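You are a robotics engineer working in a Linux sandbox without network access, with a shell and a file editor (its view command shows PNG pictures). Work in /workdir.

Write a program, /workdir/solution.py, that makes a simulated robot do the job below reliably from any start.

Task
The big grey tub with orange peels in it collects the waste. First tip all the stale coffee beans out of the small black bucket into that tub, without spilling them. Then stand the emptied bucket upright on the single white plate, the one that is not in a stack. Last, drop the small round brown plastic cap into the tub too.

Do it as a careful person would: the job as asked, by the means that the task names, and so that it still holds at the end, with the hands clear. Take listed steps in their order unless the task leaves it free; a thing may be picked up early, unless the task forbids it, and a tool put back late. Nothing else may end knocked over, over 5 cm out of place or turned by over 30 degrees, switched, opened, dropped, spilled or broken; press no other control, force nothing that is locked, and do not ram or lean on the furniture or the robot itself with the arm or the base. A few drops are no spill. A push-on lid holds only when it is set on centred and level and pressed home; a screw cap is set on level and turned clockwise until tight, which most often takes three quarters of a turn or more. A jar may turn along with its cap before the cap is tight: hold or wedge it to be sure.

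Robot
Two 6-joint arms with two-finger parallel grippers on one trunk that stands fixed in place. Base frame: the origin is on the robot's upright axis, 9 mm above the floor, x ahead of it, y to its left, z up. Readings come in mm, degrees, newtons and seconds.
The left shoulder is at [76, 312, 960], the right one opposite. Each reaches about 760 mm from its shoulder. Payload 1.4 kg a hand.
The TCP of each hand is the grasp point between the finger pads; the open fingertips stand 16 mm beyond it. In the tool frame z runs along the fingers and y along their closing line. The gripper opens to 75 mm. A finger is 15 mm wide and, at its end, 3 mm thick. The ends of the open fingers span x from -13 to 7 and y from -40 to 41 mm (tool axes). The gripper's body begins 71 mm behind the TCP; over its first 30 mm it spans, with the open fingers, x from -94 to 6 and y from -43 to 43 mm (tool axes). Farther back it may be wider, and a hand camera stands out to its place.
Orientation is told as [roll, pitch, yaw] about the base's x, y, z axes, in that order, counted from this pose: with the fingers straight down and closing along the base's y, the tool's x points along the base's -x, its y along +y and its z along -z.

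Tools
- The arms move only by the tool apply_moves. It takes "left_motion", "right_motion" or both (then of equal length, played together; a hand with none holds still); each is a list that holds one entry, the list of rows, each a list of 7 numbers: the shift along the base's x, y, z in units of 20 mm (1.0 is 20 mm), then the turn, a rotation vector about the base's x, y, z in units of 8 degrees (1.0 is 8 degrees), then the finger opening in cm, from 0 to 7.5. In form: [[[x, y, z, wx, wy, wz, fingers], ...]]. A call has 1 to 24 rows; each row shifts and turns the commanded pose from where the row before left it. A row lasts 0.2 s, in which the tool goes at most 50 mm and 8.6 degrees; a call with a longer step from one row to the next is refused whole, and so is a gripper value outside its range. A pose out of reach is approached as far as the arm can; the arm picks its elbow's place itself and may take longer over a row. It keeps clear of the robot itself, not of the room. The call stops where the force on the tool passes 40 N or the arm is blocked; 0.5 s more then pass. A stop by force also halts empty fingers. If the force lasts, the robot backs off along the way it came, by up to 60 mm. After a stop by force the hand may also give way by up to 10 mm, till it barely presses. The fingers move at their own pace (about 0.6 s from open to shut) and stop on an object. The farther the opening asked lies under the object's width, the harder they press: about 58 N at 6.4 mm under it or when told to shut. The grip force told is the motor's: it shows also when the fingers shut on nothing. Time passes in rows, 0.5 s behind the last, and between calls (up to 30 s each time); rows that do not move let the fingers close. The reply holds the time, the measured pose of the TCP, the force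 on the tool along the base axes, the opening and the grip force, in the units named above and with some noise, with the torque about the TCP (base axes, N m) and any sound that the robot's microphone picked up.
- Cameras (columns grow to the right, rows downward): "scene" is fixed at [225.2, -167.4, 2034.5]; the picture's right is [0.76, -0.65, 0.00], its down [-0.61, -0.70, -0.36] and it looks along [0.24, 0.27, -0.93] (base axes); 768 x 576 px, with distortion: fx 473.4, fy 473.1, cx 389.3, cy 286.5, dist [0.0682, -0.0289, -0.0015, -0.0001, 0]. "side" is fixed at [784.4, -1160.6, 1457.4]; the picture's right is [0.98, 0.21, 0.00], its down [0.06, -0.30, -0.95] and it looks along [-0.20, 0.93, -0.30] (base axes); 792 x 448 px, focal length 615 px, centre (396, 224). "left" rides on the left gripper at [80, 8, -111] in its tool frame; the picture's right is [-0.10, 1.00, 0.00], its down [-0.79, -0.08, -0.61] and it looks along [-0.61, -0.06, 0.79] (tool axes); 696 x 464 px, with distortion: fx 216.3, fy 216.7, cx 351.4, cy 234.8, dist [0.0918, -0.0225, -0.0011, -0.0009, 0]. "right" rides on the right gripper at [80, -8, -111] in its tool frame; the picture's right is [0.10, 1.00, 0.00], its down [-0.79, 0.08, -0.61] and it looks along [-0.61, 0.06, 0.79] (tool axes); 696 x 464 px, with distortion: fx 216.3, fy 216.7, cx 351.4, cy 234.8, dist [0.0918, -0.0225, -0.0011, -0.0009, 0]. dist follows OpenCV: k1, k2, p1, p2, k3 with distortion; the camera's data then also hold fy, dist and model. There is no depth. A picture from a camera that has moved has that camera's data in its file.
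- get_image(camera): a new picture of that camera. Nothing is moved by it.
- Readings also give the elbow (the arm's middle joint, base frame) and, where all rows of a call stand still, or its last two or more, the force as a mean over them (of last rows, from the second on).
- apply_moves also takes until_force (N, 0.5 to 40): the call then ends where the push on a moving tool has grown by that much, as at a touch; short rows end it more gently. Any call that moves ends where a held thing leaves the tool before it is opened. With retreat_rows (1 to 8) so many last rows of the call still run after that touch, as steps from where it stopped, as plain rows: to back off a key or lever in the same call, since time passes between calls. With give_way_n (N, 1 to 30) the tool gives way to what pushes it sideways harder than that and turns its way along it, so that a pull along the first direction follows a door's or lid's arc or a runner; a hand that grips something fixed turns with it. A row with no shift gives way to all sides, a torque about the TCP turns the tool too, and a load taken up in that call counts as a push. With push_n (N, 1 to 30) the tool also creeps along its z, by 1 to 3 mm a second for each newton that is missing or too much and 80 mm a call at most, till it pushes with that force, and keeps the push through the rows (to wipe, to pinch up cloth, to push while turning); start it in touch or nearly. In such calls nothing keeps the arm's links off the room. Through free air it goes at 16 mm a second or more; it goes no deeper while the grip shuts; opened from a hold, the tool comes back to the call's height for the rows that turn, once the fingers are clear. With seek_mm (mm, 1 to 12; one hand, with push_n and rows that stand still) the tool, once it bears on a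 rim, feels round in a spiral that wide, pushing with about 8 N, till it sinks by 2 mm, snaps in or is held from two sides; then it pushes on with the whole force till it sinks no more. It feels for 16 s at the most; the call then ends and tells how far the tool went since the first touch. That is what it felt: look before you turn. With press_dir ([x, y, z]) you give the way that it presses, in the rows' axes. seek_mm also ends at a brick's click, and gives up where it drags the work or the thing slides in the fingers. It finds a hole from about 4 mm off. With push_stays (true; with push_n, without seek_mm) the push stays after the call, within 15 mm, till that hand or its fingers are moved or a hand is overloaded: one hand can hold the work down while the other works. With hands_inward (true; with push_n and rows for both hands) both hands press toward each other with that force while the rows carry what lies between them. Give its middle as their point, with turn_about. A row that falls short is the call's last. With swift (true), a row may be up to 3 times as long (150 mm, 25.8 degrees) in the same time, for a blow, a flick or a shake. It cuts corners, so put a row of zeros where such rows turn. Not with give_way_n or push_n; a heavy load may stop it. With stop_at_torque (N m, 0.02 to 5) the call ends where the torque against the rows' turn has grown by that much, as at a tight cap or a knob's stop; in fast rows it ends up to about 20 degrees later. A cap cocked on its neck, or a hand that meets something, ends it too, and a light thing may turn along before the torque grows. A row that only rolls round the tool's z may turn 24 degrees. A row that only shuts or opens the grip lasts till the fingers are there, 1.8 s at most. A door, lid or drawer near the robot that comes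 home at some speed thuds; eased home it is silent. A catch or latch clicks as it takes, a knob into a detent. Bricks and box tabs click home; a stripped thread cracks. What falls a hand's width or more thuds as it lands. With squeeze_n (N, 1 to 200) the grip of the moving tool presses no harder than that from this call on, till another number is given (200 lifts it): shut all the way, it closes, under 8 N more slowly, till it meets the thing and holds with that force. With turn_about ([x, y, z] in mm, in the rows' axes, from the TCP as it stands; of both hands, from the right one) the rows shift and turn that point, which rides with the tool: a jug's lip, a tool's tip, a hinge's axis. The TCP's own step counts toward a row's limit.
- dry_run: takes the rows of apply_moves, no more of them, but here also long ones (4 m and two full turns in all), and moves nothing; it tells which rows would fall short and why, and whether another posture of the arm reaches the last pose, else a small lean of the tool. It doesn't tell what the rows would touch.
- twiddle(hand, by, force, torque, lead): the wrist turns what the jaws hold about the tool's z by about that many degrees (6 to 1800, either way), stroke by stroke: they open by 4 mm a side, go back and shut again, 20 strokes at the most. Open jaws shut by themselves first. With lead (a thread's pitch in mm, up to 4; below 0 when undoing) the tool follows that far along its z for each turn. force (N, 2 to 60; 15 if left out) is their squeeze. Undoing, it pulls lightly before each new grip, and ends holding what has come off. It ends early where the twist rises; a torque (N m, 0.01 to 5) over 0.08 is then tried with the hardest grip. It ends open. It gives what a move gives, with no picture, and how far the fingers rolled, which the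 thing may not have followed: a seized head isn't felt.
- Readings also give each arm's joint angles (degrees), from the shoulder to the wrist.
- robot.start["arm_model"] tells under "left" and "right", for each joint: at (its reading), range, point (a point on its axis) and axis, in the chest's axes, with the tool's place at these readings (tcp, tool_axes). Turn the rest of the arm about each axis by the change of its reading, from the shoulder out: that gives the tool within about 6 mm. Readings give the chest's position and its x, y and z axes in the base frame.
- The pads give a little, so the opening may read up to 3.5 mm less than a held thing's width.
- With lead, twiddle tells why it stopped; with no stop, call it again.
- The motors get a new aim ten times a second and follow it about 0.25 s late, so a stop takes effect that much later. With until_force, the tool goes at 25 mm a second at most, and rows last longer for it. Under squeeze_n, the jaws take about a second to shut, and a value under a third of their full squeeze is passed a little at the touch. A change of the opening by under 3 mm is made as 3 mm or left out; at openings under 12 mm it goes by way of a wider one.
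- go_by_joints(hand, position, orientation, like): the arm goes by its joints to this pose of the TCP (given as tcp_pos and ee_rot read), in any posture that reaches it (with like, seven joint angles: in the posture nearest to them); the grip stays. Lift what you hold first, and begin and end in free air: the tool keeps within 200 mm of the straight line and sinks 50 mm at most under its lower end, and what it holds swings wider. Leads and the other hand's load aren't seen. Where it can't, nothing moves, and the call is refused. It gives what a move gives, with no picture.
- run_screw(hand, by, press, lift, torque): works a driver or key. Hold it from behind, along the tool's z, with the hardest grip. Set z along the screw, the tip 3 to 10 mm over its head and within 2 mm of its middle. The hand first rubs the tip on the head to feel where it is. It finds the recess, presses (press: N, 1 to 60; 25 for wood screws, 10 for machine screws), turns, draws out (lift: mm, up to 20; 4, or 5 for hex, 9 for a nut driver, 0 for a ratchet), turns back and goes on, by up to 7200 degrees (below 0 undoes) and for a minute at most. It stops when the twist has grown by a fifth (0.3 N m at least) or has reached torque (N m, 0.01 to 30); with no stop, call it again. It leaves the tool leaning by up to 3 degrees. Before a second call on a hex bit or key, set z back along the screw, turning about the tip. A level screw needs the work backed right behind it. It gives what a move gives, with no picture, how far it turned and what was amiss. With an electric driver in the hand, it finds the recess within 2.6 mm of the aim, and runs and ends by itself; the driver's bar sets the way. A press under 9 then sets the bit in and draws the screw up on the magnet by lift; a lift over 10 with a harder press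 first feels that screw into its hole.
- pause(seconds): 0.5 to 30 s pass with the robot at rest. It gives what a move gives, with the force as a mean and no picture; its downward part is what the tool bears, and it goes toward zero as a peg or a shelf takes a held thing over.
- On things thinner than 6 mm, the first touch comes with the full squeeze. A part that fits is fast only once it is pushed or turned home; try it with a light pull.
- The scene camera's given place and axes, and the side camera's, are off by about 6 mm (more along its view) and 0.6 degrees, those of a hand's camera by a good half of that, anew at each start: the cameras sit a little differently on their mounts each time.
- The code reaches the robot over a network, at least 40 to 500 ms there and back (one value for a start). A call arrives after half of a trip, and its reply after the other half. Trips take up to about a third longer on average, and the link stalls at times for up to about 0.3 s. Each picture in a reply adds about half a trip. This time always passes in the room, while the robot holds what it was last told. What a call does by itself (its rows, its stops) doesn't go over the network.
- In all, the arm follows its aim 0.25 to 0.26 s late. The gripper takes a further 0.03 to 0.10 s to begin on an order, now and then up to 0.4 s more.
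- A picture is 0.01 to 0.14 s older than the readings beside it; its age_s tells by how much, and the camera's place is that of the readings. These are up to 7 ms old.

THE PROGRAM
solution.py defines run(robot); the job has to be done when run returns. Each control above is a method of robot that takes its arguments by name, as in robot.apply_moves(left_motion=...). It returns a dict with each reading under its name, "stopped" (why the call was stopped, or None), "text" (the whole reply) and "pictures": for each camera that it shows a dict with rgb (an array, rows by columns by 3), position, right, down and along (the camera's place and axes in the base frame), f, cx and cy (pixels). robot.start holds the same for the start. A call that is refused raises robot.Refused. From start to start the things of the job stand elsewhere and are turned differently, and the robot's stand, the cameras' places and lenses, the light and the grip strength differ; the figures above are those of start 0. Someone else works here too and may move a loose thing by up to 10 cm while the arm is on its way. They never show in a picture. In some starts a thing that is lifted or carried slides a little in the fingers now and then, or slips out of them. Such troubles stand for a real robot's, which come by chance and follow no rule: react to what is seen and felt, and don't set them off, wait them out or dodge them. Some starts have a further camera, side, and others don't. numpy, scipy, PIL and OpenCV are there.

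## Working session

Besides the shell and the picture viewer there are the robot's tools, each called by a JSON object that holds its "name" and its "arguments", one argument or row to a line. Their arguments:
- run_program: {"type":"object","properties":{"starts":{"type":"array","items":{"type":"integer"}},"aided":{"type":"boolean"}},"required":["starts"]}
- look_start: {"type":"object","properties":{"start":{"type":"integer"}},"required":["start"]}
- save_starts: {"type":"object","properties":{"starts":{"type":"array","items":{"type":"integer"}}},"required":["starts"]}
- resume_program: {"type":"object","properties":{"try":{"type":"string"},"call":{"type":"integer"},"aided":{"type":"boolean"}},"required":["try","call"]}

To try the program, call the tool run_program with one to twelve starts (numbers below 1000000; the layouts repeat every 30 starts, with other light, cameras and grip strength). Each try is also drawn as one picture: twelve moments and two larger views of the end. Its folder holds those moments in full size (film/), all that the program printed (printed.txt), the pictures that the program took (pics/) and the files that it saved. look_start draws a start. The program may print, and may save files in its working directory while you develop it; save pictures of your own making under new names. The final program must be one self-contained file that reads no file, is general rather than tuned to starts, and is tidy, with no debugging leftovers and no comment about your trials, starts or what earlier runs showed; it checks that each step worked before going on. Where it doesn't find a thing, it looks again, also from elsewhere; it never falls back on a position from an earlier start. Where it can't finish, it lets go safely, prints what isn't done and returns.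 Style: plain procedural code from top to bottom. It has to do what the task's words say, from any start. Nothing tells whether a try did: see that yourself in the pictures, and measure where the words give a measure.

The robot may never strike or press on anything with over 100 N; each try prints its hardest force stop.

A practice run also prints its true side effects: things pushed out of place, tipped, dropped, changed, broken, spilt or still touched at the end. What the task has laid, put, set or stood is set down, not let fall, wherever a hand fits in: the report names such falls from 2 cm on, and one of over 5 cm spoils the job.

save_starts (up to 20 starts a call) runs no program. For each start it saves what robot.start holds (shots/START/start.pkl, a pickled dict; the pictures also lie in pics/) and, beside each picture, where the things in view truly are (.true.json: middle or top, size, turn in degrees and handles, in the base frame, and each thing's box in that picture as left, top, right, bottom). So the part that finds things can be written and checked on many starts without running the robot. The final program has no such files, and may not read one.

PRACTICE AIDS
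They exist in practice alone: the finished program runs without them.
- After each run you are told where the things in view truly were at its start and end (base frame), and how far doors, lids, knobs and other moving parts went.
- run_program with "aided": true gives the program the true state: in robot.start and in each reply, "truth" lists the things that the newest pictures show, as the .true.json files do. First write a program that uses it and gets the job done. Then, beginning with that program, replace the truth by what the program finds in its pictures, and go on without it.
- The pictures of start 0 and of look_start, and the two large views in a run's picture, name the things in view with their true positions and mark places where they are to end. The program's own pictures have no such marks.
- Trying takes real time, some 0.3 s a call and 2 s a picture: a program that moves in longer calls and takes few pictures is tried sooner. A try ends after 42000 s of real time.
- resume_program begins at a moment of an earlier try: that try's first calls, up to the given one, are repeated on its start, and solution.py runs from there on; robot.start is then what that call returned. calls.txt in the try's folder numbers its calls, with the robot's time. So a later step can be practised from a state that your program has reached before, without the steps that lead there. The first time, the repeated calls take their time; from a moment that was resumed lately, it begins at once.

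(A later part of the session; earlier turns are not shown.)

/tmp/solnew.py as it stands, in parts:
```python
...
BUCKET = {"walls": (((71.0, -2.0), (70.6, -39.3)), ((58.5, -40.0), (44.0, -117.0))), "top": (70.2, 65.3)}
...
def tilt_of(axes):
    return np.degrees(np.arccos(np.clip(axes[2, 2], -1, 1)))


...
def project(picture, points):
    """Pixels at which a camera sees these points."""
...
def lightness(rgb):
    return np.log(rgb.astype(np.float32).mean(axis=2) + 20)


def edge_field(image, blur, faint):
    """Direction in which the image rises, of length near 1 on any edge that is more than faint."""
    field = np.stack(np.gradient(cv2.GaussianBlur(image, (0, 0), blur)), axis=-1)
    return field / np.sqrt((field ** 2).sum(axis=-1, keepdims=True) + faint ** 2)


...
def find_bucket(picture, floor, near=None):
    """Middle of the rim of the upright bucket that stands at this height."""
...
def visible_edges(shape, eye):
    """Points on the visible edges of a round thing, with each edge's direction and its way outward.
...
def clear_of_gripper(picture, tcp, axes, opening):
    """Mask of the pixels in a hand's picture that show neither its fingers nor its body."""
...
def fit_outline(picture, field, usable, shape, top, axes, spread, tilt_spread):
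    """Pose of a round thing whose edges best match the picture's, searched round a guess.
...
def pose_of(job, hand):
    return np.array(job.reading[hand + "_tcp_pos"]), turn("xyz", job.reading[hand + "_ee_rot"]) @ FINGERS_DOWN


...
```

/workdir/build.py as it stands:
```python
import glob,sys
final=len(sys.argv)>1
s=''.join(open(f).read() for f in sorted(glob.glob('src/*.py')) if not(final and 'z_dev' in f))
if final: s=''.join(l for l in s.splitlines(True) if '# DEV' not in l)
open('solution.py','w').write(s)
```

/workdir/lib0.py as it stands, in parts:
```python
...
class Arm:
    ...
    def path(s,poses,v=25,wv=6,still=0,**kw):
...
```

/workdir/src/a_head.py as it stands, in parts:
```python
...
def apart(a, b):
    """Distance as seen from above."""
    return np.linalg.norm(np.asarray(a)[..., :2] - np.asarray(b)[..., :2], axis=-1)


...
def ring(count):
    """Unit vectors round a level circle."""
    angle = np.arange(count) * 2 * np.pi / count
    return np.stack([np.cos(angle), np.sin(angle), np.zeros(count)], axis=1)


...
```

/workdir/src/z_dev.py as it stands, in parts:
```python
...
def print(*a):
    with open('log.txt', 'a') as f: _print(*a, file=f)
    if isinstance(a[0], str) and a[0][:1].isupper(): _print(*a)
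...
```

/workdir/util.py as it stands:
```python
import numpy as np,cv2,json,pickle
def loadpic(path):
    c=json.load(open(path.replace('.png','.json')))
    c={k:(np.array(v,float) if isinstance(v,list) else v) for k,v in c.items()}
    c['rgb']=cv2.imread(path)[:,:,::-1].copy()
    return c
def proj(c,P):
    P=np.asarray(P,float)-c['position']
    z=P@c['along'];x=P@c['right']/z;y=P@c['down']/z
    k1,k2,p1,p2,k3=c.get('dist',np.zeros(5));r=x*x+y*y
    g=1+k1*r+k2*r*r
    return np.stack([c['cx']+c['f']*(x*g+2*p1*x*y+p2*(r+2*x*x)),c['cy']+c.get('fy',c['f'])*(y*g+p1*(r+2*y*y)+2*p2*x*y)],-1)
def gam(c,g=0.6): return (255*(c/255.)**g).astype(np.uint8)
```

{"name": "run_program", "arguments": {
  "starts": [1516,1518,1519,1521,1523,1524,1526,1528,1529]
}}

```text
start 1516: the program ran to its end; ended at 203 s after 114 calls; force stops 0; side effects: none; picture: runs/050_start1516/film.png
truly, at the start (base frame, mm): table bin middle [597.0, -22.0, 929.0], turned 93.0 degrees; bussing tub middle [603.0, 283.0, 950.0], turned 1.0 degrees; breakfast plate middle [495.0, -239.0, 882.0], turned 93.0 degrees; lid middle [442.0, -12.0, 879.0], turned 85.0 degrees; squeezed orange peel middle [509.0, 272.0, 889.0], turned 1.0 degrees; water-spotted glass middle [679.0, -323.0, 914.0], turned 85.0 degrees; clean bench third drawer middle [552.0, -48.0, 737.0], slid to 0.0 (shut 0.0, open 350.0); juice glass middle [687.0, -234.0, 914.0], turned 85.0 degrees; clean bench fourth drawer middle [506.0, -596.0, 737.0], slid to 0.0 (shut 0.0, open 350.0); squeezed orange peel middle [603.0, 303.0, 889.0], turned 41.0 degrees; glass polisher switch middle [634.0, -566.0, 929.0], turned to -11.0 degrees (shut -11.0, open 11.0)
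truly, at the end (base frame, mm): table bin middle [502.0, -242.0, 937.0], turned 60.0 degrees; bussing tub middle [603.0, 283.0, 950.0], turned 1.0 degrees; breakfast plate middle [495.0, -239.0, 882.0], turned 93.0 degrees; lid middle [608.0, 249.0, 897.0], turned 100.0 degrees; squeezed orange peel middle [509.0, 272.0, 889.0], turned 1.0 degrees
truly, parts that move: clean bench third drawer slides from 0 (shut) to 350 (open) mm: 0 at the start, 0 to 0 on the way, 0 at the end; clean bench fourth drawer slides from 0 (shut) to 350 (open) mm: 0 at the start, 0 to 0 on the way, 0 at the end; glass polisher switch turns from -11 (shut) to 11 (open) degrees: -11 at the start, -11 to -11 on the way, -11 at the end; polisher brush turns from 0 (shut) to 360 (open) degrees: 0 at the start, 0 to 0 on the way, 0 at the end; clean bench second drawer slides from 0 (shut) to 350 (open) mm: 0 at the start, 0 to 0 on the way, 0 at the end
Done.

start 1518: the program ran to its end; ended at 281 s after 164 calls; force stops 0; side effects: none; picture: runs/050_start1518/film.png
truly, at the start (base frame, mm): table bin middle [634.0, -93.0, 937.0], turned 12.0 degrees; bussing tub middle [644.0, 237.0, 958.0], turned -175.0 degrees; breakfast plate middle [480.0, -327.0, 890.0], turned -145.0 degrees; lid middle [502.0, -69.0, 887.0], turned 85.0 degrees; clean bench third drawer middle [576.0, -70.0, 746.0], slid to 0.0 (shut 0.0, open 350.0); water-spotted glass middle [704.0, -346.0, 923.0], turned 85.0 degrees; juice glass middle [711.0, -256.0, 923.0], turned 85.0 degrees; squeezed orange peel middle [549.0, 240.0, 897.0], turned -95.0 degrees; clean bench fourth drawer middle [531.0, -618.0, 746.0], slid to 0.0 (shut 0.0, open 350.0)
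truly, at the end (base frame, mm): table bin middle [478.0, -319.0, 946.0], turned -39.0 degrees; bussing tub middle [644.0, 237.0, 958.0], turned -175.0 degrees; breakfast plate middle [480.0, -327.0, 890.0], turned -145.0 degrees; lid middle [657.0, 257.0, 911.0], turned 108.0 degrees
truly, parts that move: clean bench third drawer slides from 0 (shut) to 350 (open) mm: 0 at the start, 0 to 0 on the way, 0 at the end; clean bench fourth drawer slides from 0 (shut) to 350 (open) mm: 0 at the start, 0 to 0 on the way, 0 at the end; glass polisher switch turns from -11 (shut) to 11 (open) degrees: -11 at the start, -11 to -11 on the way, -11 at the end; polisher brush turns from 0 (shut) to 360 (open) degrees: 0 at the start, 0 to 0 on the way, 0 at the end; clean bench second drawer slides from 0 (shut) to 350 (open) mm: 0 at the start, 0 to 0 on the way, 0 at the end
Setback: the fingers do not shut cleanly on the bucket's wall
Done.

start 1519: the program ran to its end; ended at 329 s after 198 calls; force stops 0; side effects: none; picture: runs/050_start1519/film.png
truly, at the start (base frame, mm): table bin middle [659.0, -71.0, 946.0], turned 86.0 degrees; bussing tub middle [638.0, 248.0, 967.0], turned 169.0 degrees; breakfast plate middle [517.0, -298.0, 899.0], turned -108.0 degrees; lid middle [509.0, -60.0, 896.0], turned 86.0 degrees; squeezed orange peel middle [547.0, 276.0, 906.0], turned -111.0 degrees; clean bench third drawer middle [584.0, -60.0, 754.0], slid to 0.0 (shut 0.0, open 350.0); water-spotted glass middle [714.0, -334.0, 931.0], turned 86.0 degrees; clean bench fourth drawer middle [544.0, -609.0, 754.0], slid to 0.0 (shut 0.0, open 350.0); juice glass middle [721.0, -245.0, 931.0], turned 86.0 degrees
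truly, at the end (base frame, mm): table bin middle [522.0, -292.0, 955.0], turned 31.0 degrees; bussing tub middle [638.0, 248.0, 967.0], turned 169.0 degrees; breakfast plate middle [517.0, -298.0, 899.0], turned -108.0 degrees; lid middle [652.0, 260.0, 921.0], turned 110.0 degrees
truly, parts that move: clean bench third drawer slides from 0 (shut) to 350 (open) mm: 0 at the start, 0 to 0 on the way, 0 at the end; clean bench fourth drawer slides from 0 (shut) to 350 (open) mm: 0 at the start, 0 to 0 on the way, 0 at the end; glass polisher switch turns from -11 (shut) to 11 (open) degrees: -11 at the start, -11 to -11 on the way, -11 at the end; eighth double wall unit light button slides from 0 (shut) to 2 (open) mm: -0 at the start, -0 to -0 on the way, -0 at the end; polisher brush turns from 0 (shut) to 360 (open) degrees: 0 at the start, 0 to 0 on the way, 0 at the end; clean bench second drawer slides from 0 (shut) to 350 (open) mm: 0 at the start, 0 to 0 on the way, 0 at the end
Setback: stopped in row 8 (left hand): the held thing left the tool; the commanded pose is now the measured one
Done.

start 1521: the program ran to its end; ended at 245 s after 127 calls; force stops 0; side effects: none; picture: runs/050_start1521/film.png
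truly, at the start (base frame, mm): table bin middle [611.0, 71.0, 946.0], turned -90.0 degrees; bussing tub middle [611.0, 339.0, 967.0], turned 178.0 degrees; breakfast plate middle [479.0, -221.0, 899.0], turned -124.0 degrees; lid middle [423.0, 55.0, 896.0], turned 88.0 degrees; squeezed orange peel middle [517.0, 352.0, 906.0], turned -102.0 degrees; clean bench third drawer middle [533.0, -50.0, 754.0], slid to 0.0 (shut 0.0, open 350.0); water-spotted glass middle [676.0, -318.0, 931.0], turned 88.0 degrees; juice glass middle [679.0, -228.0, 931.0], turned 88.0 degrees; clean bench fourth drawer middle [518.0, -599.0, 754.0], slid to 0.0 (shut 0.0, open 350.0); clean bench second drawer middle [549.0, 500.0, 754.0], slid to 0.0 (shut 0.0, open 350.0); glass polisher switch middle [644.0, -563.0, 946.0], turned to -11.0 degrees (shut -11.0, open 11.0); squeezed orange peel middle [611.0, 319.0, 906.0], turned -142.0 degrees
truly, at the end (base frame, mm): table bin middle [488.0, -216.0, 954.0], turned -116.0 degrees; bussing tub middle [611.0, 339.0, 967.0], turned 178.0 degrees; breakfast plate middle [479.0, -221.0, 899.0], turned -124.0 degrees; lid middle [649.0, 359.0, 912.0], turned 143.0 degrees; squeezed orange peel middle [517.0, 352.0, 906.0], turned -102.0 degrees
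truly, parts that move: clean bench third drawer slides from 0 (shut) to 350 (open) mm: 0 at the start, 0 to 0 on the way, 0 at the end; clean bench fourth drawer slides from 0 (shut) to 350 (open) mm: 0 at the start, 0 to 0 on the way, 0 at the end; clean bench second drawer slides from 0 (shut) to 350 (open) mm: 0 at the start, 0 to 0 on the way, 0 at the end; glass polisher switch turns from -11 (shut) to 11 (open) degrees: -11 at the start, -11 to -11 on the way, -11 at the end; polisher brush turns from 0 (shut) to 360 (open) degrees: 0 at the start, 0 to 0 on the way, 0 at the end
Setback: the bucket is no longer where it was
Done.

start 1523: the program ran to its end; ended at 202 s after 114 calls; force stops 0; side effects: none; picture: runs/050_start1523/film.png
truly, at the start (base frame, mm): table bin middle [605.0, 153.0, 943.0], turned 95.0 degrees; bussing tub middle [608.0, 445.0, 964.0], turned -175.0 degrees; breakfast plate middle [504.0, -145.0, 896.0], turned -54.0 degrees; lid middle [455.0, 140.0, 893.0], turned 95.0 degrees; squeezed orange peel middle [513.0, 446.0, 902.0], turned -95.0 degrees; clean bench fourth drawer middle [626.0, -484.0, 751.0], slid to 0.0 (shut 0.0, open 350.0); squeezed orange peel middle [610.0, 425.0, 902.0], turned -135.0 degrees; clean bench second drawer middle [526.0, 611.0, 751.0], slid to 0.0 (shut 0.0, open 350.0)
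truly, at the end (base frame, mm): table bin middle [505.0, -141.0, 951.0], turned 53.0 degrees; bussing tub middle [608.0, 445.0, 964.0], turned -175.0 degrees; breakfast plate middle [504.0, -145.0, 896.0], turned -54.0 degrees; lid middle [629.0, 465.0, 921.0], turned 133.0 degrees; squeezed orange peel middle [513.0, 446.0, 902.0], turned -95.0 degrees
truly, parts that move: clean bench fourth drawer slides from 0 (shut) to 350 (open) mm: 0 at the start, 0 to 0 on the way, 0 at the end; clean bench second drawer slides from 0 (shut) to 350 (open) mm: 0 at the start, 0 to 0 on the way, 0 at the end; clean bench third drawer slides from 0 (shut) to 350 (open) mm: 0 at the start, 0 to 0 on the way, 0 at the end; glass polisher switch turns from -11 (shut) to 11 (open) degrees: -11 at the start, -11 to -11 on the way, -11 at the end; polisher brush turns from 0 (shut) to 360 (open) degrees: 0 at the start, 0 to 0 on the way, 0 at the end
Done.

start 1524: the program ran to its end; ended at 204 s after 114 calls; force stops 0; side effects: none; picture: runs/050_start1524/film.png
truly, at the start (base frame, mm): table bin middle [608.0, 29.0, 942.0], turned 60.0 degrees; bussing tub middle [622.0, 345.0, 963.0], turned -2.0 degrees; breakfast plate middle [467.0, -215.0, 894.0], turned -134.0 degrees; lid middle [473.0, 53.0, 892.0], turned 84.0 degrees; squeezed orange peel middle [527.0, 339.0, 901.0], turned -2.0 degrees; clean bench fourth drawer middle [497.0, -497.0, 750.0], slid to 0.0 (shut 0.0, open 350.0); water-spotted glass middle [675.0, -227.0, 927.0], turned 84.0 degrees; glass polisher switch middle [626.0, -470.0, 942.0], turned to -11.0 degrees (shut -11.0, open 11.0); juice glass middle [684.0, -138.0, 927.0], turned 84.0 degrees; squeezed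 orange peel middle [623.0, 365.0, 901.0], turned 38.0 degrees; clean bench third drawer middle [552.0, 50.0, 750.0], slid to 0.0 (shut 0.0, open 350.0)
truly, at the end (base frame, mm): table bin middle [461.0, -214.0, 950.0], turned 61.0 degrees; bussing tub middle [622.0, 345.0, 963.0], turned -2.0 degrees; breakfast plate middle [467.0, -215.0, 894.0], turned -134.0 degrees; lid middle [627.0, 315.0, 916.0], turned 114.0 degrees; squeezed orange peel middle [527.0, 339.0, 901.0], turned -2.0 degrees; dishwasher switch middle [255.0, -910.0, 1207.0], turned to -11.0 degrees (shut -11.0, open 11.0); glass polisher switch middle [626.0, -470.0, 942.0], turned to -11.0 degrees (shut -11.0, open 11.0)
truly, parts that move: clean bench fourth drawer slides from 0 (shut) to 350 (open) mm: 0 at the start, 0 to 0 on the way, 0 at the end; glass polisher switch turns from -11 (shut) to 11 (open) degrees: -11 at the start, -11 to -11 on the way, -11 at the end; clean bench third drawer slides from 0 (shut) to 350 (open) mm: 0 at the start, 0 to 0 on the way, 0 at the end; dishwasher switch turns from -11 (shut) to 11 (open) degrees: -11 at the start, -11 to -11 on the way, -11 at the end; polisher brush turns from 0 (shut) to 360 (open) degrees: 0 at the start, 0 to 0 on the way, 0 at the end; clean bench second drawer slides from 0 (shut) to 350 (open) mm: 0 at the start, 0 to 0 on the way, 0 at the end
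Done.

start 1526: the program ran to its end; ended at 204 s after 116 calls; force stops 0; side effects: none; picture: runs/050_start1526/film.png
truly, at the start (base frame, mm): table bin middle [593.0, -22.0, 933.0], turned -1.0 degrees; bussing tub middle [662.0, 249.0, 954.0], turned -179.0 degrees; breakfast plate middle [441.0, -240.0, 886.0], turned 89.0 degrees; lid middle [486.0, -43.0, 883.0], turned 91.0 degrees; clean bench third drawer middle [562.0, -37.0, 741.0], slid to 0.0 (shut 0.0, open 350.0); water-spotted glass middle [715.0, -300.0, 918.0], turned 91.0 degrees; squeezed orange peel middle [567.0, 258.0, 893.0], turned -99.0 degrees; clean bench fourth drawer middle [568.0, -587.0, 741.0], slid to 0.0 (shut 0.0, open 350.0); juice glass middle [714.0, -210.0, 918.0], turned 91.0 degrees; clean bench second drawer middle [555.0, 513.0, 741.0], slid to 0.0 (shut 0.0, open 350.0)
truly, at the end (base frame, mm): table bin middle [439.0, -233.0, 942.0], turned -29.0 degrees; bussing tub middle [662.0, 249.0, 954.0], turned -179.0 degrees; breakfast plate middle [441.0, -240.0, 886.0], turned 89.0 degrees; lid middle [674.0, 243.0, 912.0], turned 94.0 degrees
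truly, parts that move: clean bench third drawer slides from 0 (shut) to 350 (open) mm: 0 at the start, 0 to 0 on the way, 0 at the end; clean bench fourth drawer slides from 0 (shut) to 350 (open) mm: 0 at the start, 0 to 0 on the way, 0 at the end; clean bench second drawer slides from 0 (shut) to 350 (open) mm: 0 at the start, 0 to 0 on the way, 0 at the end; eighth double wall unit light button slides from 0 (shut) to 2 (open) mm: -0 at the start, -0 to -0 on the way, -0 at the end; glass polisher switch turns from -11 (shut) to 11 (open) degrees: -11 at the start, -11 to -11 on the way, -11 at the end
Done.

start 1528: the program ran to its end; ended at 283 s after 142 calls; force stops 0; side effects: none; picture: runs/050_start1528/film.png
truly, at the start (base frame, mm): table bin middle [684.0, -48.0, 948.0], turned -77.0 degrees; bussing tub middle [726.0, 333.0, 969.0], turned -10.0 degrees; breakfast plate middle [536.0, -315.0, 900.0], turned 77.0 degrees; lid middle [527.0, 25.0, 898.0], turned 83.0 degrees; squeezed orange peel middle [630.0, 339.0, 907.0], turned -10.0 degrees; clean bench fourth drawer middle [570.0, -575.0, 756.0], slid to 0.0 (shut 0.0, open 350.0); squeezed orange peel middle [729.0, 352.0, 907.0], turned 30.0 degrees; clean bench third drawer middle [634.0, -29.0, 756.0], slid to 0.0 (shut 0.0, open 350.0); water-spotted glass middle [752.0, -309.0, 933.0], turned 83.0 degrees
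truly, at the end (base frame, mm): table bin middle [537.0, -307.0, 956.0], turned -99.0 degrees; bussing tub middle [726.0, 333.0, 969.0], turned -10.0 degrees; breakfast plate middle [536.0, -315.0, 900.0], turned 77.0 degrees; lid middle [777.0, 245.0, 906.0], turned -89.0 degrees
truly, parts that move: clean bench fourth drawer slides from 0 (shut) to 350 (open) mm: 0 at the start, 0 to 0 on the way, 0 at the end; clean bench third drawer slides from 0 (shut) to 350 (open) mm: 0 at the start, 0 to 0 on the way, 0 at the end; glass polisher switch turns from -11 (shut) to 11 (open) degrees: -11 at the start, -11 to -11 on the way, -11 at the end; polisher brush turns from 0 (shut) to 360 (open) degrees: 0 at the start, 0 to 0 on the way, 0 at the end; clean bench second drawer slides from 0 (shut) to 350 (open) mm: 0 at the start, 0 to 0 on the way, 0 at the end
Done.

start 1529: the program ran to its end; ended at 268 s after 151 calls; force stops 0; side effects: none; picture: runs/050_start1529/film.png
truly, at the start (base frame, mm): table bin middle [682.0, -13.0, 930.0], turned 86.0 degrees; bussing tub middle [740.0, 294.0, 951.0], turned 177.0 degrees; breakfast plate middle [587.0, -334.0, 883.0], turned 42.0 degrees; lid middle [494.0, -3.0, 880.0], turned 83.0 degrees; squeezed orange peel middle [646.0, 309.0, 890.0], turned -103.0 degrees; clean bench fourth drawer middle [597.0, -564.0, 739.0], slid to 0.0 (shut 0.0, open 350.0); water-spotted glass middle [779.0, -297.0, 916.0], turned 83.0 degrees; juice glass middle [789.0, -207.0, 916.0], turned 83.0 degrees; glass polisher switch middle [726.0, -538.0, 930.0], turned to -11.0 degrees (shut -11.0, open 11.0); clean bench third drawer middle [660.0, -17.0, 739.0], slid to 0.0 (shut 0.0, open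 350.0); squeezed orange peel middle [739.0, 274.0, 890.0], turned -143.0 degrees
truly, at the end (base frame, mm): table bin middle [587.0, -326.0, 939.0], turned 48.0 degrees; bussing tub middle [740.0, 294.0, 951.0], turned 177.0 degrees; breakfast plate middle [587.0, -334.0, 883.0], turned 42.0 degrees; lid middle [831.0, 223.0, 884.0], turned -81.0 degrees
truly, parts that move: clean bench fourth drawer slides from 0 (shut) to 350 (open) mm: 0 at the start, 0 to 0 on the way, 0 at the end; glass polisher switch turns from -11 (shut) to 11 (open) degrees: -11 at the start, -11 to -11 on the way, -11 at the end; clean bench third drawer slides from 0 (shut) to 350 (open) mm: 0 at the start, 0 to 0 on the way, 0 at the end; polisher brush turns from 0 (shut) to 360 (open) degrees: 0 at the start, 0 to 0 on the way, 0 at the end; clean bench second drawer slides from 0 (shut) to 350 (open) mm: 0 at the start, 0 to 0 on the way, 0 at the end
Done.
```

```bash
cd /workdir && ls runs/049_start1513/pics | grep png | tr '\n' ' '; echo; sed -n '40,82p' runs/049_start1513/calls.txt | cut -c1-200
```

```text
000_left.png 000_right.png 000_scene.png 000_side.png 005_scene.png 009_left.png 011_left.png 015_left.png 023_scene.png 027_left.png 030_left.png 031_scene.png 034_left.png 047_left.png 048_scene.png 067_scene.png 071_right.png 073_right.png 076_right.png 087_scene.png 093_scene.png 094_scene.png 095_scene.png 096_scene.png 097_scene.png 098_scene.png 
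40 77.7 s apply_moves
41 78.9 s apply_moves
42 80.8 s apply_moves
43 81.6 s apply_moves
44 83.0 s apply_moves
45 83.8 s apply_moves
46 84.7 s apply_moves
47 85.7 s apply_moves
48 86.5 s apply_moves
49 87.3 s apply_moves
50 88.2 s apply_moves
51 89.2 s apply_moves
52 92.2 s apply_moves
53 97.7 s apply_moves
54 97.8 s get_image
55 106.5 s apply_moves
56 107.6 s apply_moves
57 107.7 s get_image
58 110.4 s apply_moves
59 110.5 s get_image
60 112.5 s apply_moves
61 112.7 s get_image
62 115.4 s apply_moves
63 116.2 s apply_moves
64 117.3 s apply_moves
65 118.1 s apply_moves
66 118.9 s apply_moves
67 119.7 s apply_moves
68 120.6 s apply_moves
69 121.4 s apply_moves
70 122.2 s apply_moves
71 122.3 s get_image
72 123.7 s apply_moves
73 124.8 s apply_moves
74 127.0 s apply_moves
75 132.5 s apply_moves
76 132.6 s get_image
77 144.6 s get_image
78 155.9 s get_image
79 167.2 s get_image
80 178.4 s get_image
81 189.5 s get_image
```

View /workdir/runs/049_start1513/film.png

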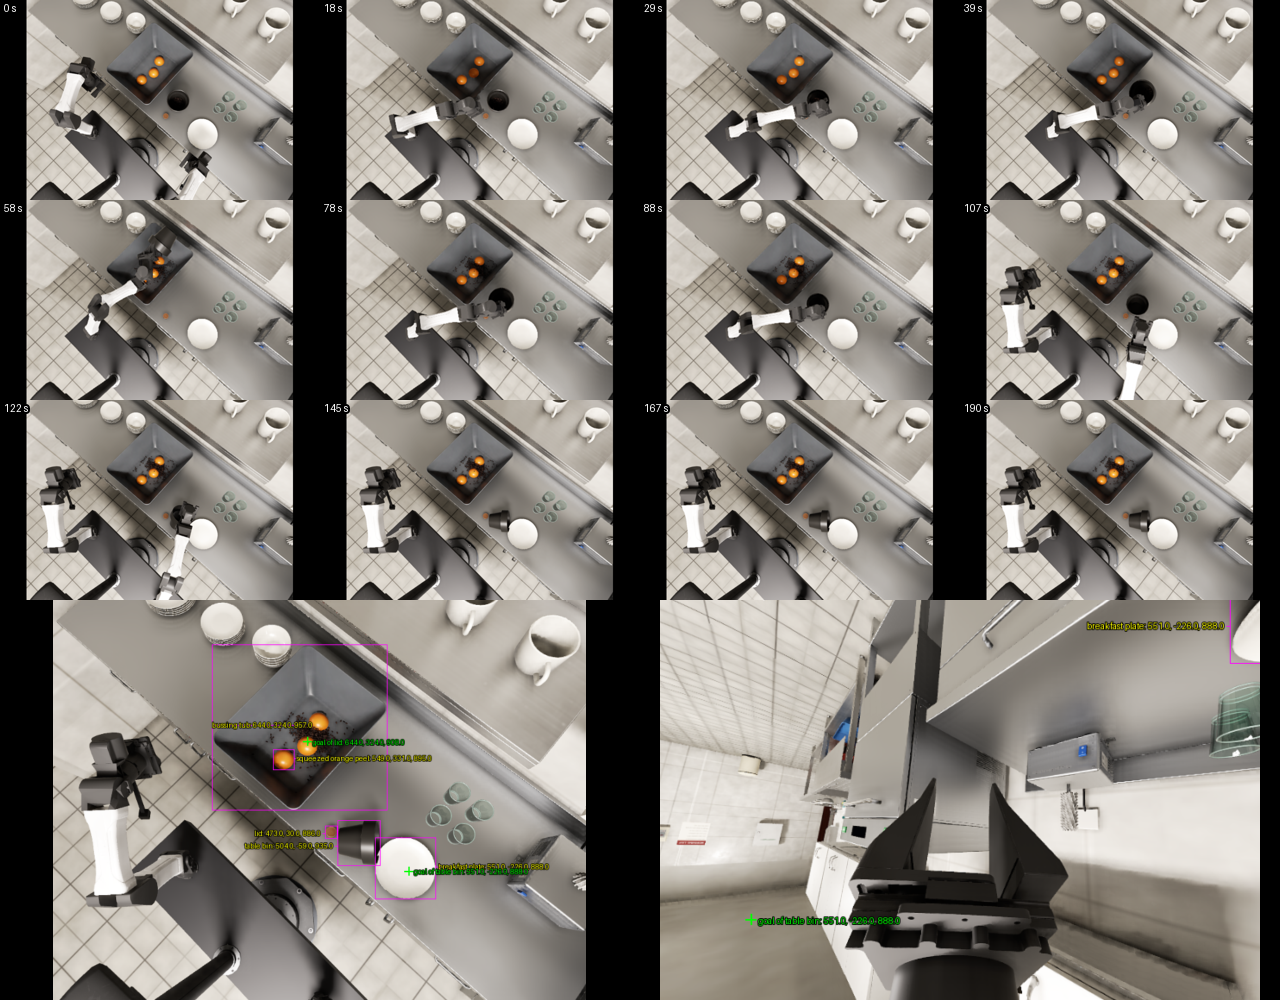

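```bash
cd /workdir && python3 - <<'E'
import cv2,numpy as np
from util import *
d='runs/049_start1513/pics/'
ims=[gam(cv2.imread(d+f),.7)[::-1,::-1] for f in ('071_right.png','073_right.png','076_right.png')]
a=gam(cv2.imread(d+'067_scene.png'),.7)[230:400,360:530];b=gam(cv2.imread(d+'087_scene.png'),.6)[230:400,360:530]
s=np.hstack([cv2.resize(x,(348,348),interpolation=cv2.INTER_CUBIC) for x in (a,b)]);s=np.vstack([s,np.zeros((464-348,696,3),np.uint8)])
cv2.imwrite('v/a.jpg',np.vstack([np.hstack(ims[:2]),np.hstack([ims[2],s])]))
E
python3 build.py
```

```text
(no output)
```

View /workdir/v/a.jpg

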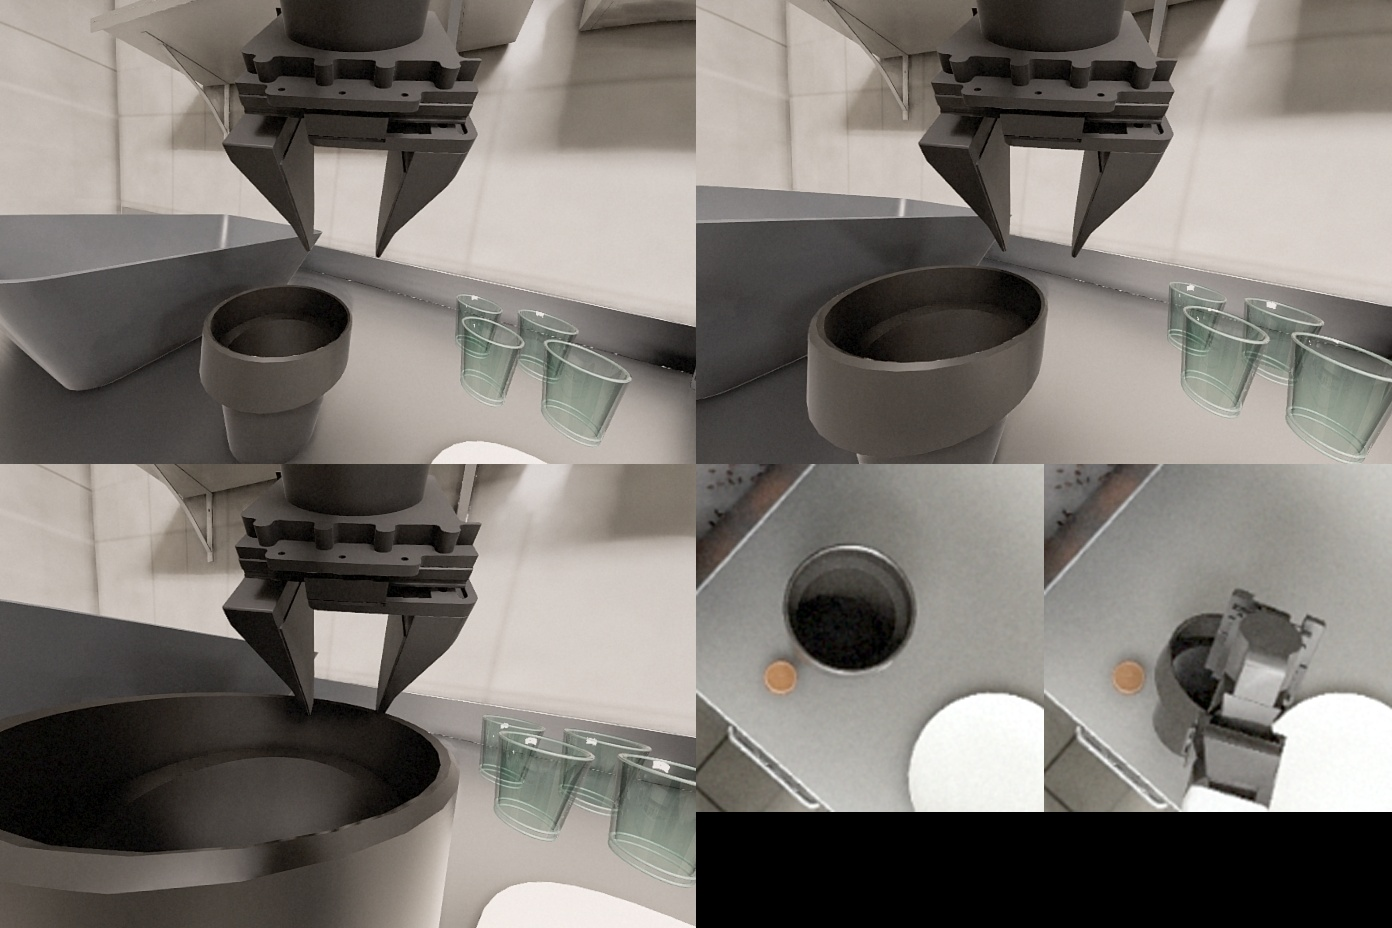

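{"name": "save_starts", "arguments": {
  "starts": [1513,1518]
}}

```text
shots/1513: start.pkl, pics/000_scene.true.json, pics/000_right.true.json, pics/000_left.true.json, pics/000_side.true.json
shots/1518: start.pkl, pics/000_scene.true.json, pics/000_right.true.json, pics/000_left.true.json, pics/000_side.true.json
```

```bash
cd /workdir && cat util.py | head -30; cat runs/049_start1513/pics/076_right.json; echo; cat t_moved.py | head -40; ls runs/050_start1518/pics | grep png | tr '\n' ' '
```

```text
import numpy as np,cv2,json,pickle
def loadpic(path):
    c=json.load(open(path.replace('.png','.json')))
    c={k:(np.array(v,float) if isinstance(v,list) else v) for k,v in c.items()}
    c['rgb']=cv2.imread(path)[:,:,::-1].copy()
    return c
def proj(c,P):
    P=np.asarray(P,float)-c['position']
    z=P@c['along'];x=P@c['right']/z;y=P@c['down']/z
    k1,k2,p1,p2,k3=c.get('dist',np.zeros(5));r=x*x+y*y
    g=1+k1*r+k2*r*r
    return np.stack([c['cx']+c['f']*(x*g+2*p1*x*y+p2*(r+2*x*x)),c['cy']+c.get('fy',c['f'])*(y*g+p1*(r+2*y*y)+2*p2*x*y)],-1)
def gam(c,g=0.6): return (255*(c/255.)**g).astype(np.uint8)
{"position": [447.4, -88.8, 1031.6], "right": [-0.3744, 0.924, -0.078], "down": [0.026, 0.0946, 0.9952], "along": [0.9269, 0.3706, -0.0594], "f": 216.3, "cx": 351.4, "cy": 234.8, "fy": 216.7, "dist": [0.0918, -0.0225, -0.0011, -0.0009, 0], "model": "radial", "age_s": 0.086}
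import json,glob,pickle,sys
from solution import *
from multiprocessing import Pool
def one(s):
    T={t['name']:t for f in glob.glob(f'shots/{s}/pics/*.true.json') for t in json.load(open(f))['things']}
    d=pickle.load(open(f'shots/{s}/start.pkl','rb'));sh=np.array([4,0,6.])
    P=lambda n,h:np.array([*T[n]['centre'][:2],880.+h])
    job=SimpleNamespace(shift={h:sh for h in ARM_BASE},plumb=dict.fromkeys(ARM_BASE,UP),tub=dict(rim=P('bussing tub',160),yaw=T['bussing tub']['yaw']),bucket=P('table bin',118),plate=P('breakfast plate',22),cap=P('lid',13),glasses=find_glasses(d['pictures']['scene'],880.))
    out=[];b0,p0,c0=job.bucket,job.plate,job.cap
    def grip(h,pl):
        rim=job.bucket+job.shift[h];g=wall_grip(rim,*pl);job.hold=((rim-g[0])@g[1],g[1].T)
    for v in ring(8)*100:
        b=b0+v
        if tub_gap(job.tub,b)>55 and glass_gap(job,b)>60 and apart(b,p0)>145 and apart(b,c0)>66:
            pl,pr=(plan_wall_grip(job,h,b) for h in ARM_BASE)
            out.append(('bucket',s,b[:2].round().tolist(),bool(pl or pr)))
        p=p0+v
        if glass_gap(job,p)>98 and apart(p,b0)>145 and apart(p,c0)>120 and p[0]>c0[0]-20:
            job.bucket=b0;grip('right',(10,45));out.append(('plate',s,p[:2].round().tolist(),plan_standing(job,'right',p+[0,0,104]) is not None))
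        c=c0+v
        if tub_gap(job.tub,c)>0 and apart(c,p0)>120:
            job.bucket=p0+[0,0,104];job.cap=c
            try: plan_cap_grip(job);ok=True
            except Trouble: ok=False
            out.append(('cap',s,c[:2].round().tolist()+[int(tub_gap(job.tub,c)),int(apart(c,p0))],ok));job.cap=c0
    return out
if __name__=='__main__':
    R=sum(Pool(6).map(one,list(range(0,30))+list(range(200,240))),[])
    for k in ('bucket','plate','cap'):
        r=[x for x in R if x[0]==k];print(k,len(r),'fail',sum(not x[3] for x in r),[x[1:3] for x in r if not x[3]][:14])
000_left.png 000_right.png 000_scene.png 000_side.png 005_scene.png 008_right.png 010_right.png 014_right.png 021_scene.png 025_right.png 042_scene.png 046_left.png 048_left.png 052_left.png 057_scene.png 064_scene.png 068_left.png 070_left.png 073_left.png 079_scene.png 084_left.png 087_left.png 088_scene.png 091_left.png 104_left.png 105_scene.png 123_scene.png 125_right.png 128_right.png 131_right.png 139_scene.png 142_right.png 145_right.png 146_scene.png 160_scene.png 165_left.png 167_left.png 178_scene.png 190_scene.png 
```

```bash
cd /workdir && cp solution_v31.py /tmp/solnew.py && cat > t_appr.py <<'E'
import glob,sys,pickle,re
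sys.path.insert(0,'/tmp')
from solnew import *
from util import loadpic,gam
from multiprocessing import Pool
def mount(s,hand):
    d=pickle.load(open(f'shots/{s}/start.pkl','rb'));tcp,ax=pose_of(SimpleNamespace(reading=d),hand);p=d['pictures'][hand]
    return (np.array(p['position'])-tcp)@ax, ax.T@np.array([p['right'],p['down'],p['along']]).T
def tool(p,hand,s):
    o,M=mount(s%30,hand);ax=np.array([p['right'],p['down'],p['along']]).T@M.T
    return p['position']-ax@o,ax
def draw(p,rim,axes,txt):
    im=gam(p['rgb'][:,:,::-1],.7).copy()
    e=visible_edges(BUCKET,(p['position']-rim)@axes)
    for q in project(p,rim+e[:,0]@axes.T): cv2.circle(im,tuple(np.clip(q,-999,2000).round().astype(int)),1,(0,0,255),-1)
    im=im[::-1,::-1].copy();cv2.putText(im,txt,(4,22),0,.7,(0,0,255),2);return im
def replay(d,scene,fs,hand):
    s=int(d.split('start')[1]);rim,axes=find_bucket(loadpic(scene),880.),np.eye(3);ims=[]
    for f,(spread,least) in zip(fs,((22,.42),(10,.38),(6,.33))):
        p=loadpic(f);tcp,ax=tool(p,hand,s);usable=clear_of_gripper(p,tcp,ax,44);field=edge_field(lightness(p['rgb']),1.2,.02)
        bm,best=least,None
        for w in (1,1.6,2.5):
            r,a,m=fit_outline(p,field,usable,BUCKET,rim,axes,spread*w,3.5*w)
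            print(f[-14:],w,r.round(),(r-rim).round(),'tilt %.0f match %.2f'%(tilt_of(a),m),'tcp',tcp.round())
            if m>bm: bm,best=m+.03,(r,a)
            if bm>.55:break
        rim,axes=best;ims.append(draw(p,rim,axes,f[-14:]+' %.2f'%(bm-.03)))
    return ims
if __name__=='__main__':
    P='runs/049_start1513';Q='runs/050_start1518'
    a=replay(P,P+'/pics/067_scene.png',[P+'/pics/%03d_right.png'%i for i in (71,73,76)],'right')
    b=replay(Q,Q+'/pics/042_scene.png',[Q+'/pics/%03d_left.png'%i for i in (46,48,52)],'left')
    print([find_bucket(loadpic(Q+'/pics/%03d_scene.png'%i),880.) for i in (42,64)])
    cv2.imwrite('v/a.jpg',cv2.resize(np.vstack([np.hstack(a),np.hstack(b)]),None,fx=.7,fy=.7,interpolation=cv2.INTER_AREA))
E
OMP_NUM_THREADS=1 python3 t_appr.py
```

```text
/071_right.png 1 [ 571.   28. 1021.] [ 7. -4. 23.] tilt 5 match 0.66 tcp [ 506.  -58. 1112.]
/073_right.png 1 [ 568.   28. 1017.] [-3. -0. -4.] tilt 6 match 0.66 tcp [ 565.  -39. 1069.]
/076_right.png 1 [ 558.   13. 1011.] [-10. -15.  -5.] tilt 2 match 0.36 tcp [ 574.  -39. 1020.]
/076_right.png 1.6 [ 558.   10. 1012.] [-10. -18.  -5.] tilt 2 match 0.37 tcp [ 574.  -39. 1020.]
/076_right.png 2.5 [ 550.    9. 1015.] [-18. -19.  -2.] tilt 12 match 0.26 tcp [ 574.  -39. 1020.]
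s/046_left.png 1 [ 591.  -88. 1005.] [ -3. -24.   7.] tilt 4 match 0.79 tcp [ 478.  -54. 1113.]
s/048_left.png 1 [ 588.  -88. 1005.] [-3.  0. -0.] tilt 4 match 0.76 tcp [ 537. -123. 1049.]
s/052_left.png 1 [ 589.  -85. 1003.] [ 1.  3. -1.] tilt 4 match 0.66 tcp [ 538. -130. 1014.]
[array([594., -64., 998.]), array([596., -68., 998.])]
```

View /workdir/v/a.jpg

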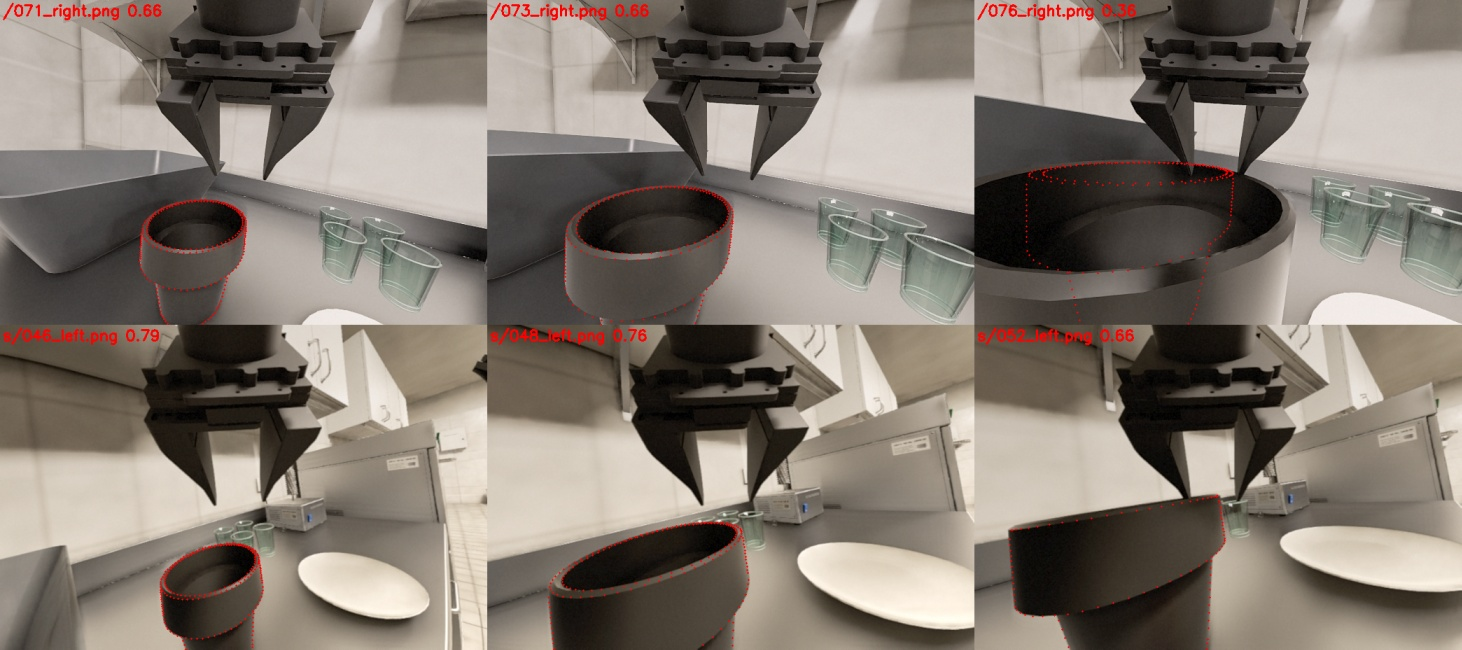

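```bash
cd /workdir && cat > t_appr2.py <<'E'
from t_appr import *
def sight(p,field,usable,rim,axes,spread,least):
    bm,best=least,None
    for w in (1,1.6,2.5):
        r,a,m=fit_outline(p,field,usable,BUCKET,rim,axes,spread*w,3.5*w)
        if m>bm: bm,best=m+.03,(r,a,m)
        if bm>.55:break
    return best
def one(a):
    d,scene,fs,hand=a
    s=int(d.split('start')[1]);rim,axes=find_bucket(loadpic(scene),880.),np.eye(3);out=[];false=[]
    if rim is None: return None
    rng=np.random.default_rng(s+len(scene))
    for k,(f,spread) in enumerate(zip(fs,(22,10,6))):
        p=loadpic(f);tcp,ax=tool(p,hand,s);usable=clear_of_gripper(p,tcp,ax,44);field=edge_field(lightness(p['rgb']),1.2,.02)
        r,a,m=sight(p,field,usable,rim,axes,spread,0)
        out.append((m,apart(r,rim),r[2]-rim[2],np.degrees(np.arccos(min(a[:,2]@axes[:,2],1)))))
        if k:
            g=rim+ring(360)[rng.integers(360)]*rng.uniform(35,100)
            r2,a2,m2=sight(p,field,usable,g,axes,spread,0)
            false.append((m2,apart(r2,g),r2[2]-g[2],np.degrees(np.arccos(min(a2[:,2]@axes[:,2],1))),apart(r2,r)))
        rim,axes=r,a
    return d[5:],fs[0][-13:],np.array(out),np.array(false)
if __name__=='__main__':
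    J=[]
    for d in sorted(sum((glob.glob('runs/%03d*'%i) for i in (30,31,32,33,34,35,38,39,40,48,49,50)),[])):
        fs=sorted(f for f in glob.glob(d+'/pics/*.png') if '/000_' not in f);cam=[f.split('_')[-1][:-4] for f in fs]
        for i in range(len(fs)-4):
            if cam[i]=='scene' and cam[i+4]=='scene' and cam[i+1]==cam[i+2]==cam[i+3]!='scene': J.append((d,fs[i],fs[i+1:i+4],cam[i+1]))
    print(len(J),flush=True)
    R=[r for r in Pool(2).map(one,J,1) if r];pickle.dump(R,open('/tmp/appr.pkl','wb'))
E
OMP_NUM_THREADS=1 python3 t_appr2.py
```

```text
271
Still running in the background as job /tmp/bash_jobs.1000/2fbc7f6cf072 (pid 13780).
```

```bash
cd /workdir && cat > t_appr3.py <<'E'
import pickle,numpy as np
np.set_printoptions(precision=2,suppress=True,linewidth=200)
R=pickle.load(open('/tmp/appr.pkl','rb'));T=np.array([r[2] for r in R]);F=np.array([r[3] for r in R])
for k in range(3): print('stage',k+1,'\n',np.percentile(np.abs(T[:,k]),[0,1,5,50,95,99,100],axis=0).T)
for r in R:
    t=r[2]
    if t[1:,0].min()<.48 or t[1,1]>11 or t[2,1]>7: print(r[0],r[1],t[:,0],t[:,1].round(),t[:,2].round(),t[:,3].round())
for k,(least,lim) in enumerate(((.38,25),(.33,19.8))):
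    f=F[:,k];w=f[f[:,4]>12];print('false stage',k+2,len(w),np.percentile(w[:,0],[5,50,90,99,100]))
    print(w[(w[:,0]>least)&(w[:,1]<lim)])
E
python3 t_appr3.py
```

```text
stage 1 
 [[ 0.54  0.59  0.64  0.74  0.84  0.86  0.86]
 [ 0.25  2.19  3.62 12.02 27.46 33.32 39.47]
 [ 0.05  0.17  0.83  7.94 24.4  31.93 32.62]
 [ 0.14  0.36  0.81  2.51  4.92  6.6   6.9 ]]
stage 2 
 [[ 0.6   0.61  0.63  0.7   0.81  0.83  0.84]
 [ 0.34  0.47  0.81  3.04  7.48 10.22 15.38]
 [ 0.    0.04  0.13  1.49  4.74  6.82 10.69]
 [ 0.05  0.06  0.12  0.51  1.4   2.43  3.99]]
stage 3 
 [[ 0.36  0.4   0.48  0.67  0.78  0.82  0.84]
 [ 0.21  0.23  0.39  1.65  5.47  8.46 31.28]
 [ 0.01  0.02  0.07  0.64  1.9   3.59  5.36]
 [ 0.09  0.1   0.29  0.81  1.57  2.92  6.86]]
030_start22 /053_left.png [0.77 0.75 0.4 ] [12.  3.  4.] [ 5.  2. -0.] [2. 0. 1.]
030_start8 /011_left.png [0.59 0.7  0.47] [8. 2. 3.] [-12.   2.   2.] [3. 1. 0.]
031_start11 /009_left.png [0.8  0.78 0.43] [16.  5.  4.] [-6. -0. -2.] [4. 0. 4.]
031_start8 /011_left.png [0.58 0.7  0.46] [9. 2. 2.] [-12.   3.   1.] [3. 1. 0.]
032_start603 /009_left.png [0.76 0.76 0.45] [11.  6.  4.] [10. -1. -2.] [3. 0. 3.]
032_start618 /046_left.png [0.62 0.7  0.44] [12.  8.  2.] [12.  1. -1.] [2. 2. 1.]
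033_start632 /048_left.png [0.54 0.73 0.4 ] [29. 14.  4.] [-27.  11.   1.] [6. 4. 1.]
033_start636 /009_left.png [0.83 0.81 0.43] [13.  2.  3.] [ 4. -1. -0.] [3. 0. 1.]
033_start642 /009_left.png [0.74 0.74 0.4 ] [5. 5. 1.] [-8. -1.  0.] [3. 0. 1.]
033_start642 /039_left.png [0.63 0.71 0.46] [12.  8.  2.] [-8.  1. -0.] [2. 2. 1.]
034_start123457 /009_left.png [0.58 0.73 0.45] [5. 9. 1.] [-8.  4. -0.] [2. 3. 0.]
034_start480022 /046_left.png [0.79 0.76 0.37] [5. 4. 7.] [0. 1. 0.] [2. 0. 2.]
034_start731009 /011_left.png [0.82 0.76 0.42] [9. 5. 7.] [12.  0. -1.] [2. 0. 2.]
035_start731009 098_right.png [0.67 0.65 0.62] [14.  3.  8.] [19.  0. -3.] [5. 1. 1.]
038_start911 069_right.png [0.71 0.68 0.63] [12.  3. 31.] [-8. -0. -0.] [3. 0. 0.]
038_start918 008_right.png [0.7  0.67 0.64] [24. 15.  9.] [13. -2. -2.] [3. 1. 1.]
038_start929 072_right.png [0.66 0.62 0.62] [22.  2.  8.] [14. -0. -3.] [4. 1. 0.]
039_start1213 071_right.png [0.65 0.64 0.62] [27.  6.  7.] [21. -0. -4.] [4. 1. 0.]
049_start1513 071_right.png [0.66 0.66 0.36] [ 8.  3. 18.] [23. -4. -5.] [5. 1. 7.]
050_start1529 /011_left.png [0.78 0.71 0.68] [21. 11.  2.] [-2. -2.  1.] [1. 2. 1.]
false stage 2 44 [0.3  0.48 0.6  0.64 0.65]
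[[  0.38  12.11  56.75   1.67 100.65]
 [  0.4   19.92   4.46  12.39  64.92]
 [  0.42  16.12  -5.68  13.52  94.58]
 [  0.53  19.37  15.92   2.19  33.64]]
false stage 3 106 [0.2  0.35 0.56 0.6  0.67]
[[  0.56  19.64  -1.7    0.32  38.41]
 [  0.41   9.86   1.16   2.79  43.04]
 [  0.38  15.17  -4.86   2.92  75.43]
 [  0.34  18.33 -10.45   4.65  62.64]
 [  0.43  10.28  -6.55   3.86  95.82]
 [  0.36   7.5  -11.97   4.92  68.16]
 [  0.53  12.23   0.81   1.5   57.15]
 [  0.49   4.02  -5.32   1.96  81.89]
 [  0.37  17.3  -15.45   5.67  73.05]
 [  0.43  11.9   13.33   4.6   75.82]
 [  0.56  11.11  -2.03   0.51  37.59]
 [  0.56  10.08  -1.18   0.41  50.76]
 [  0.35  15.77 -13.13   2.16  57.32]]
```

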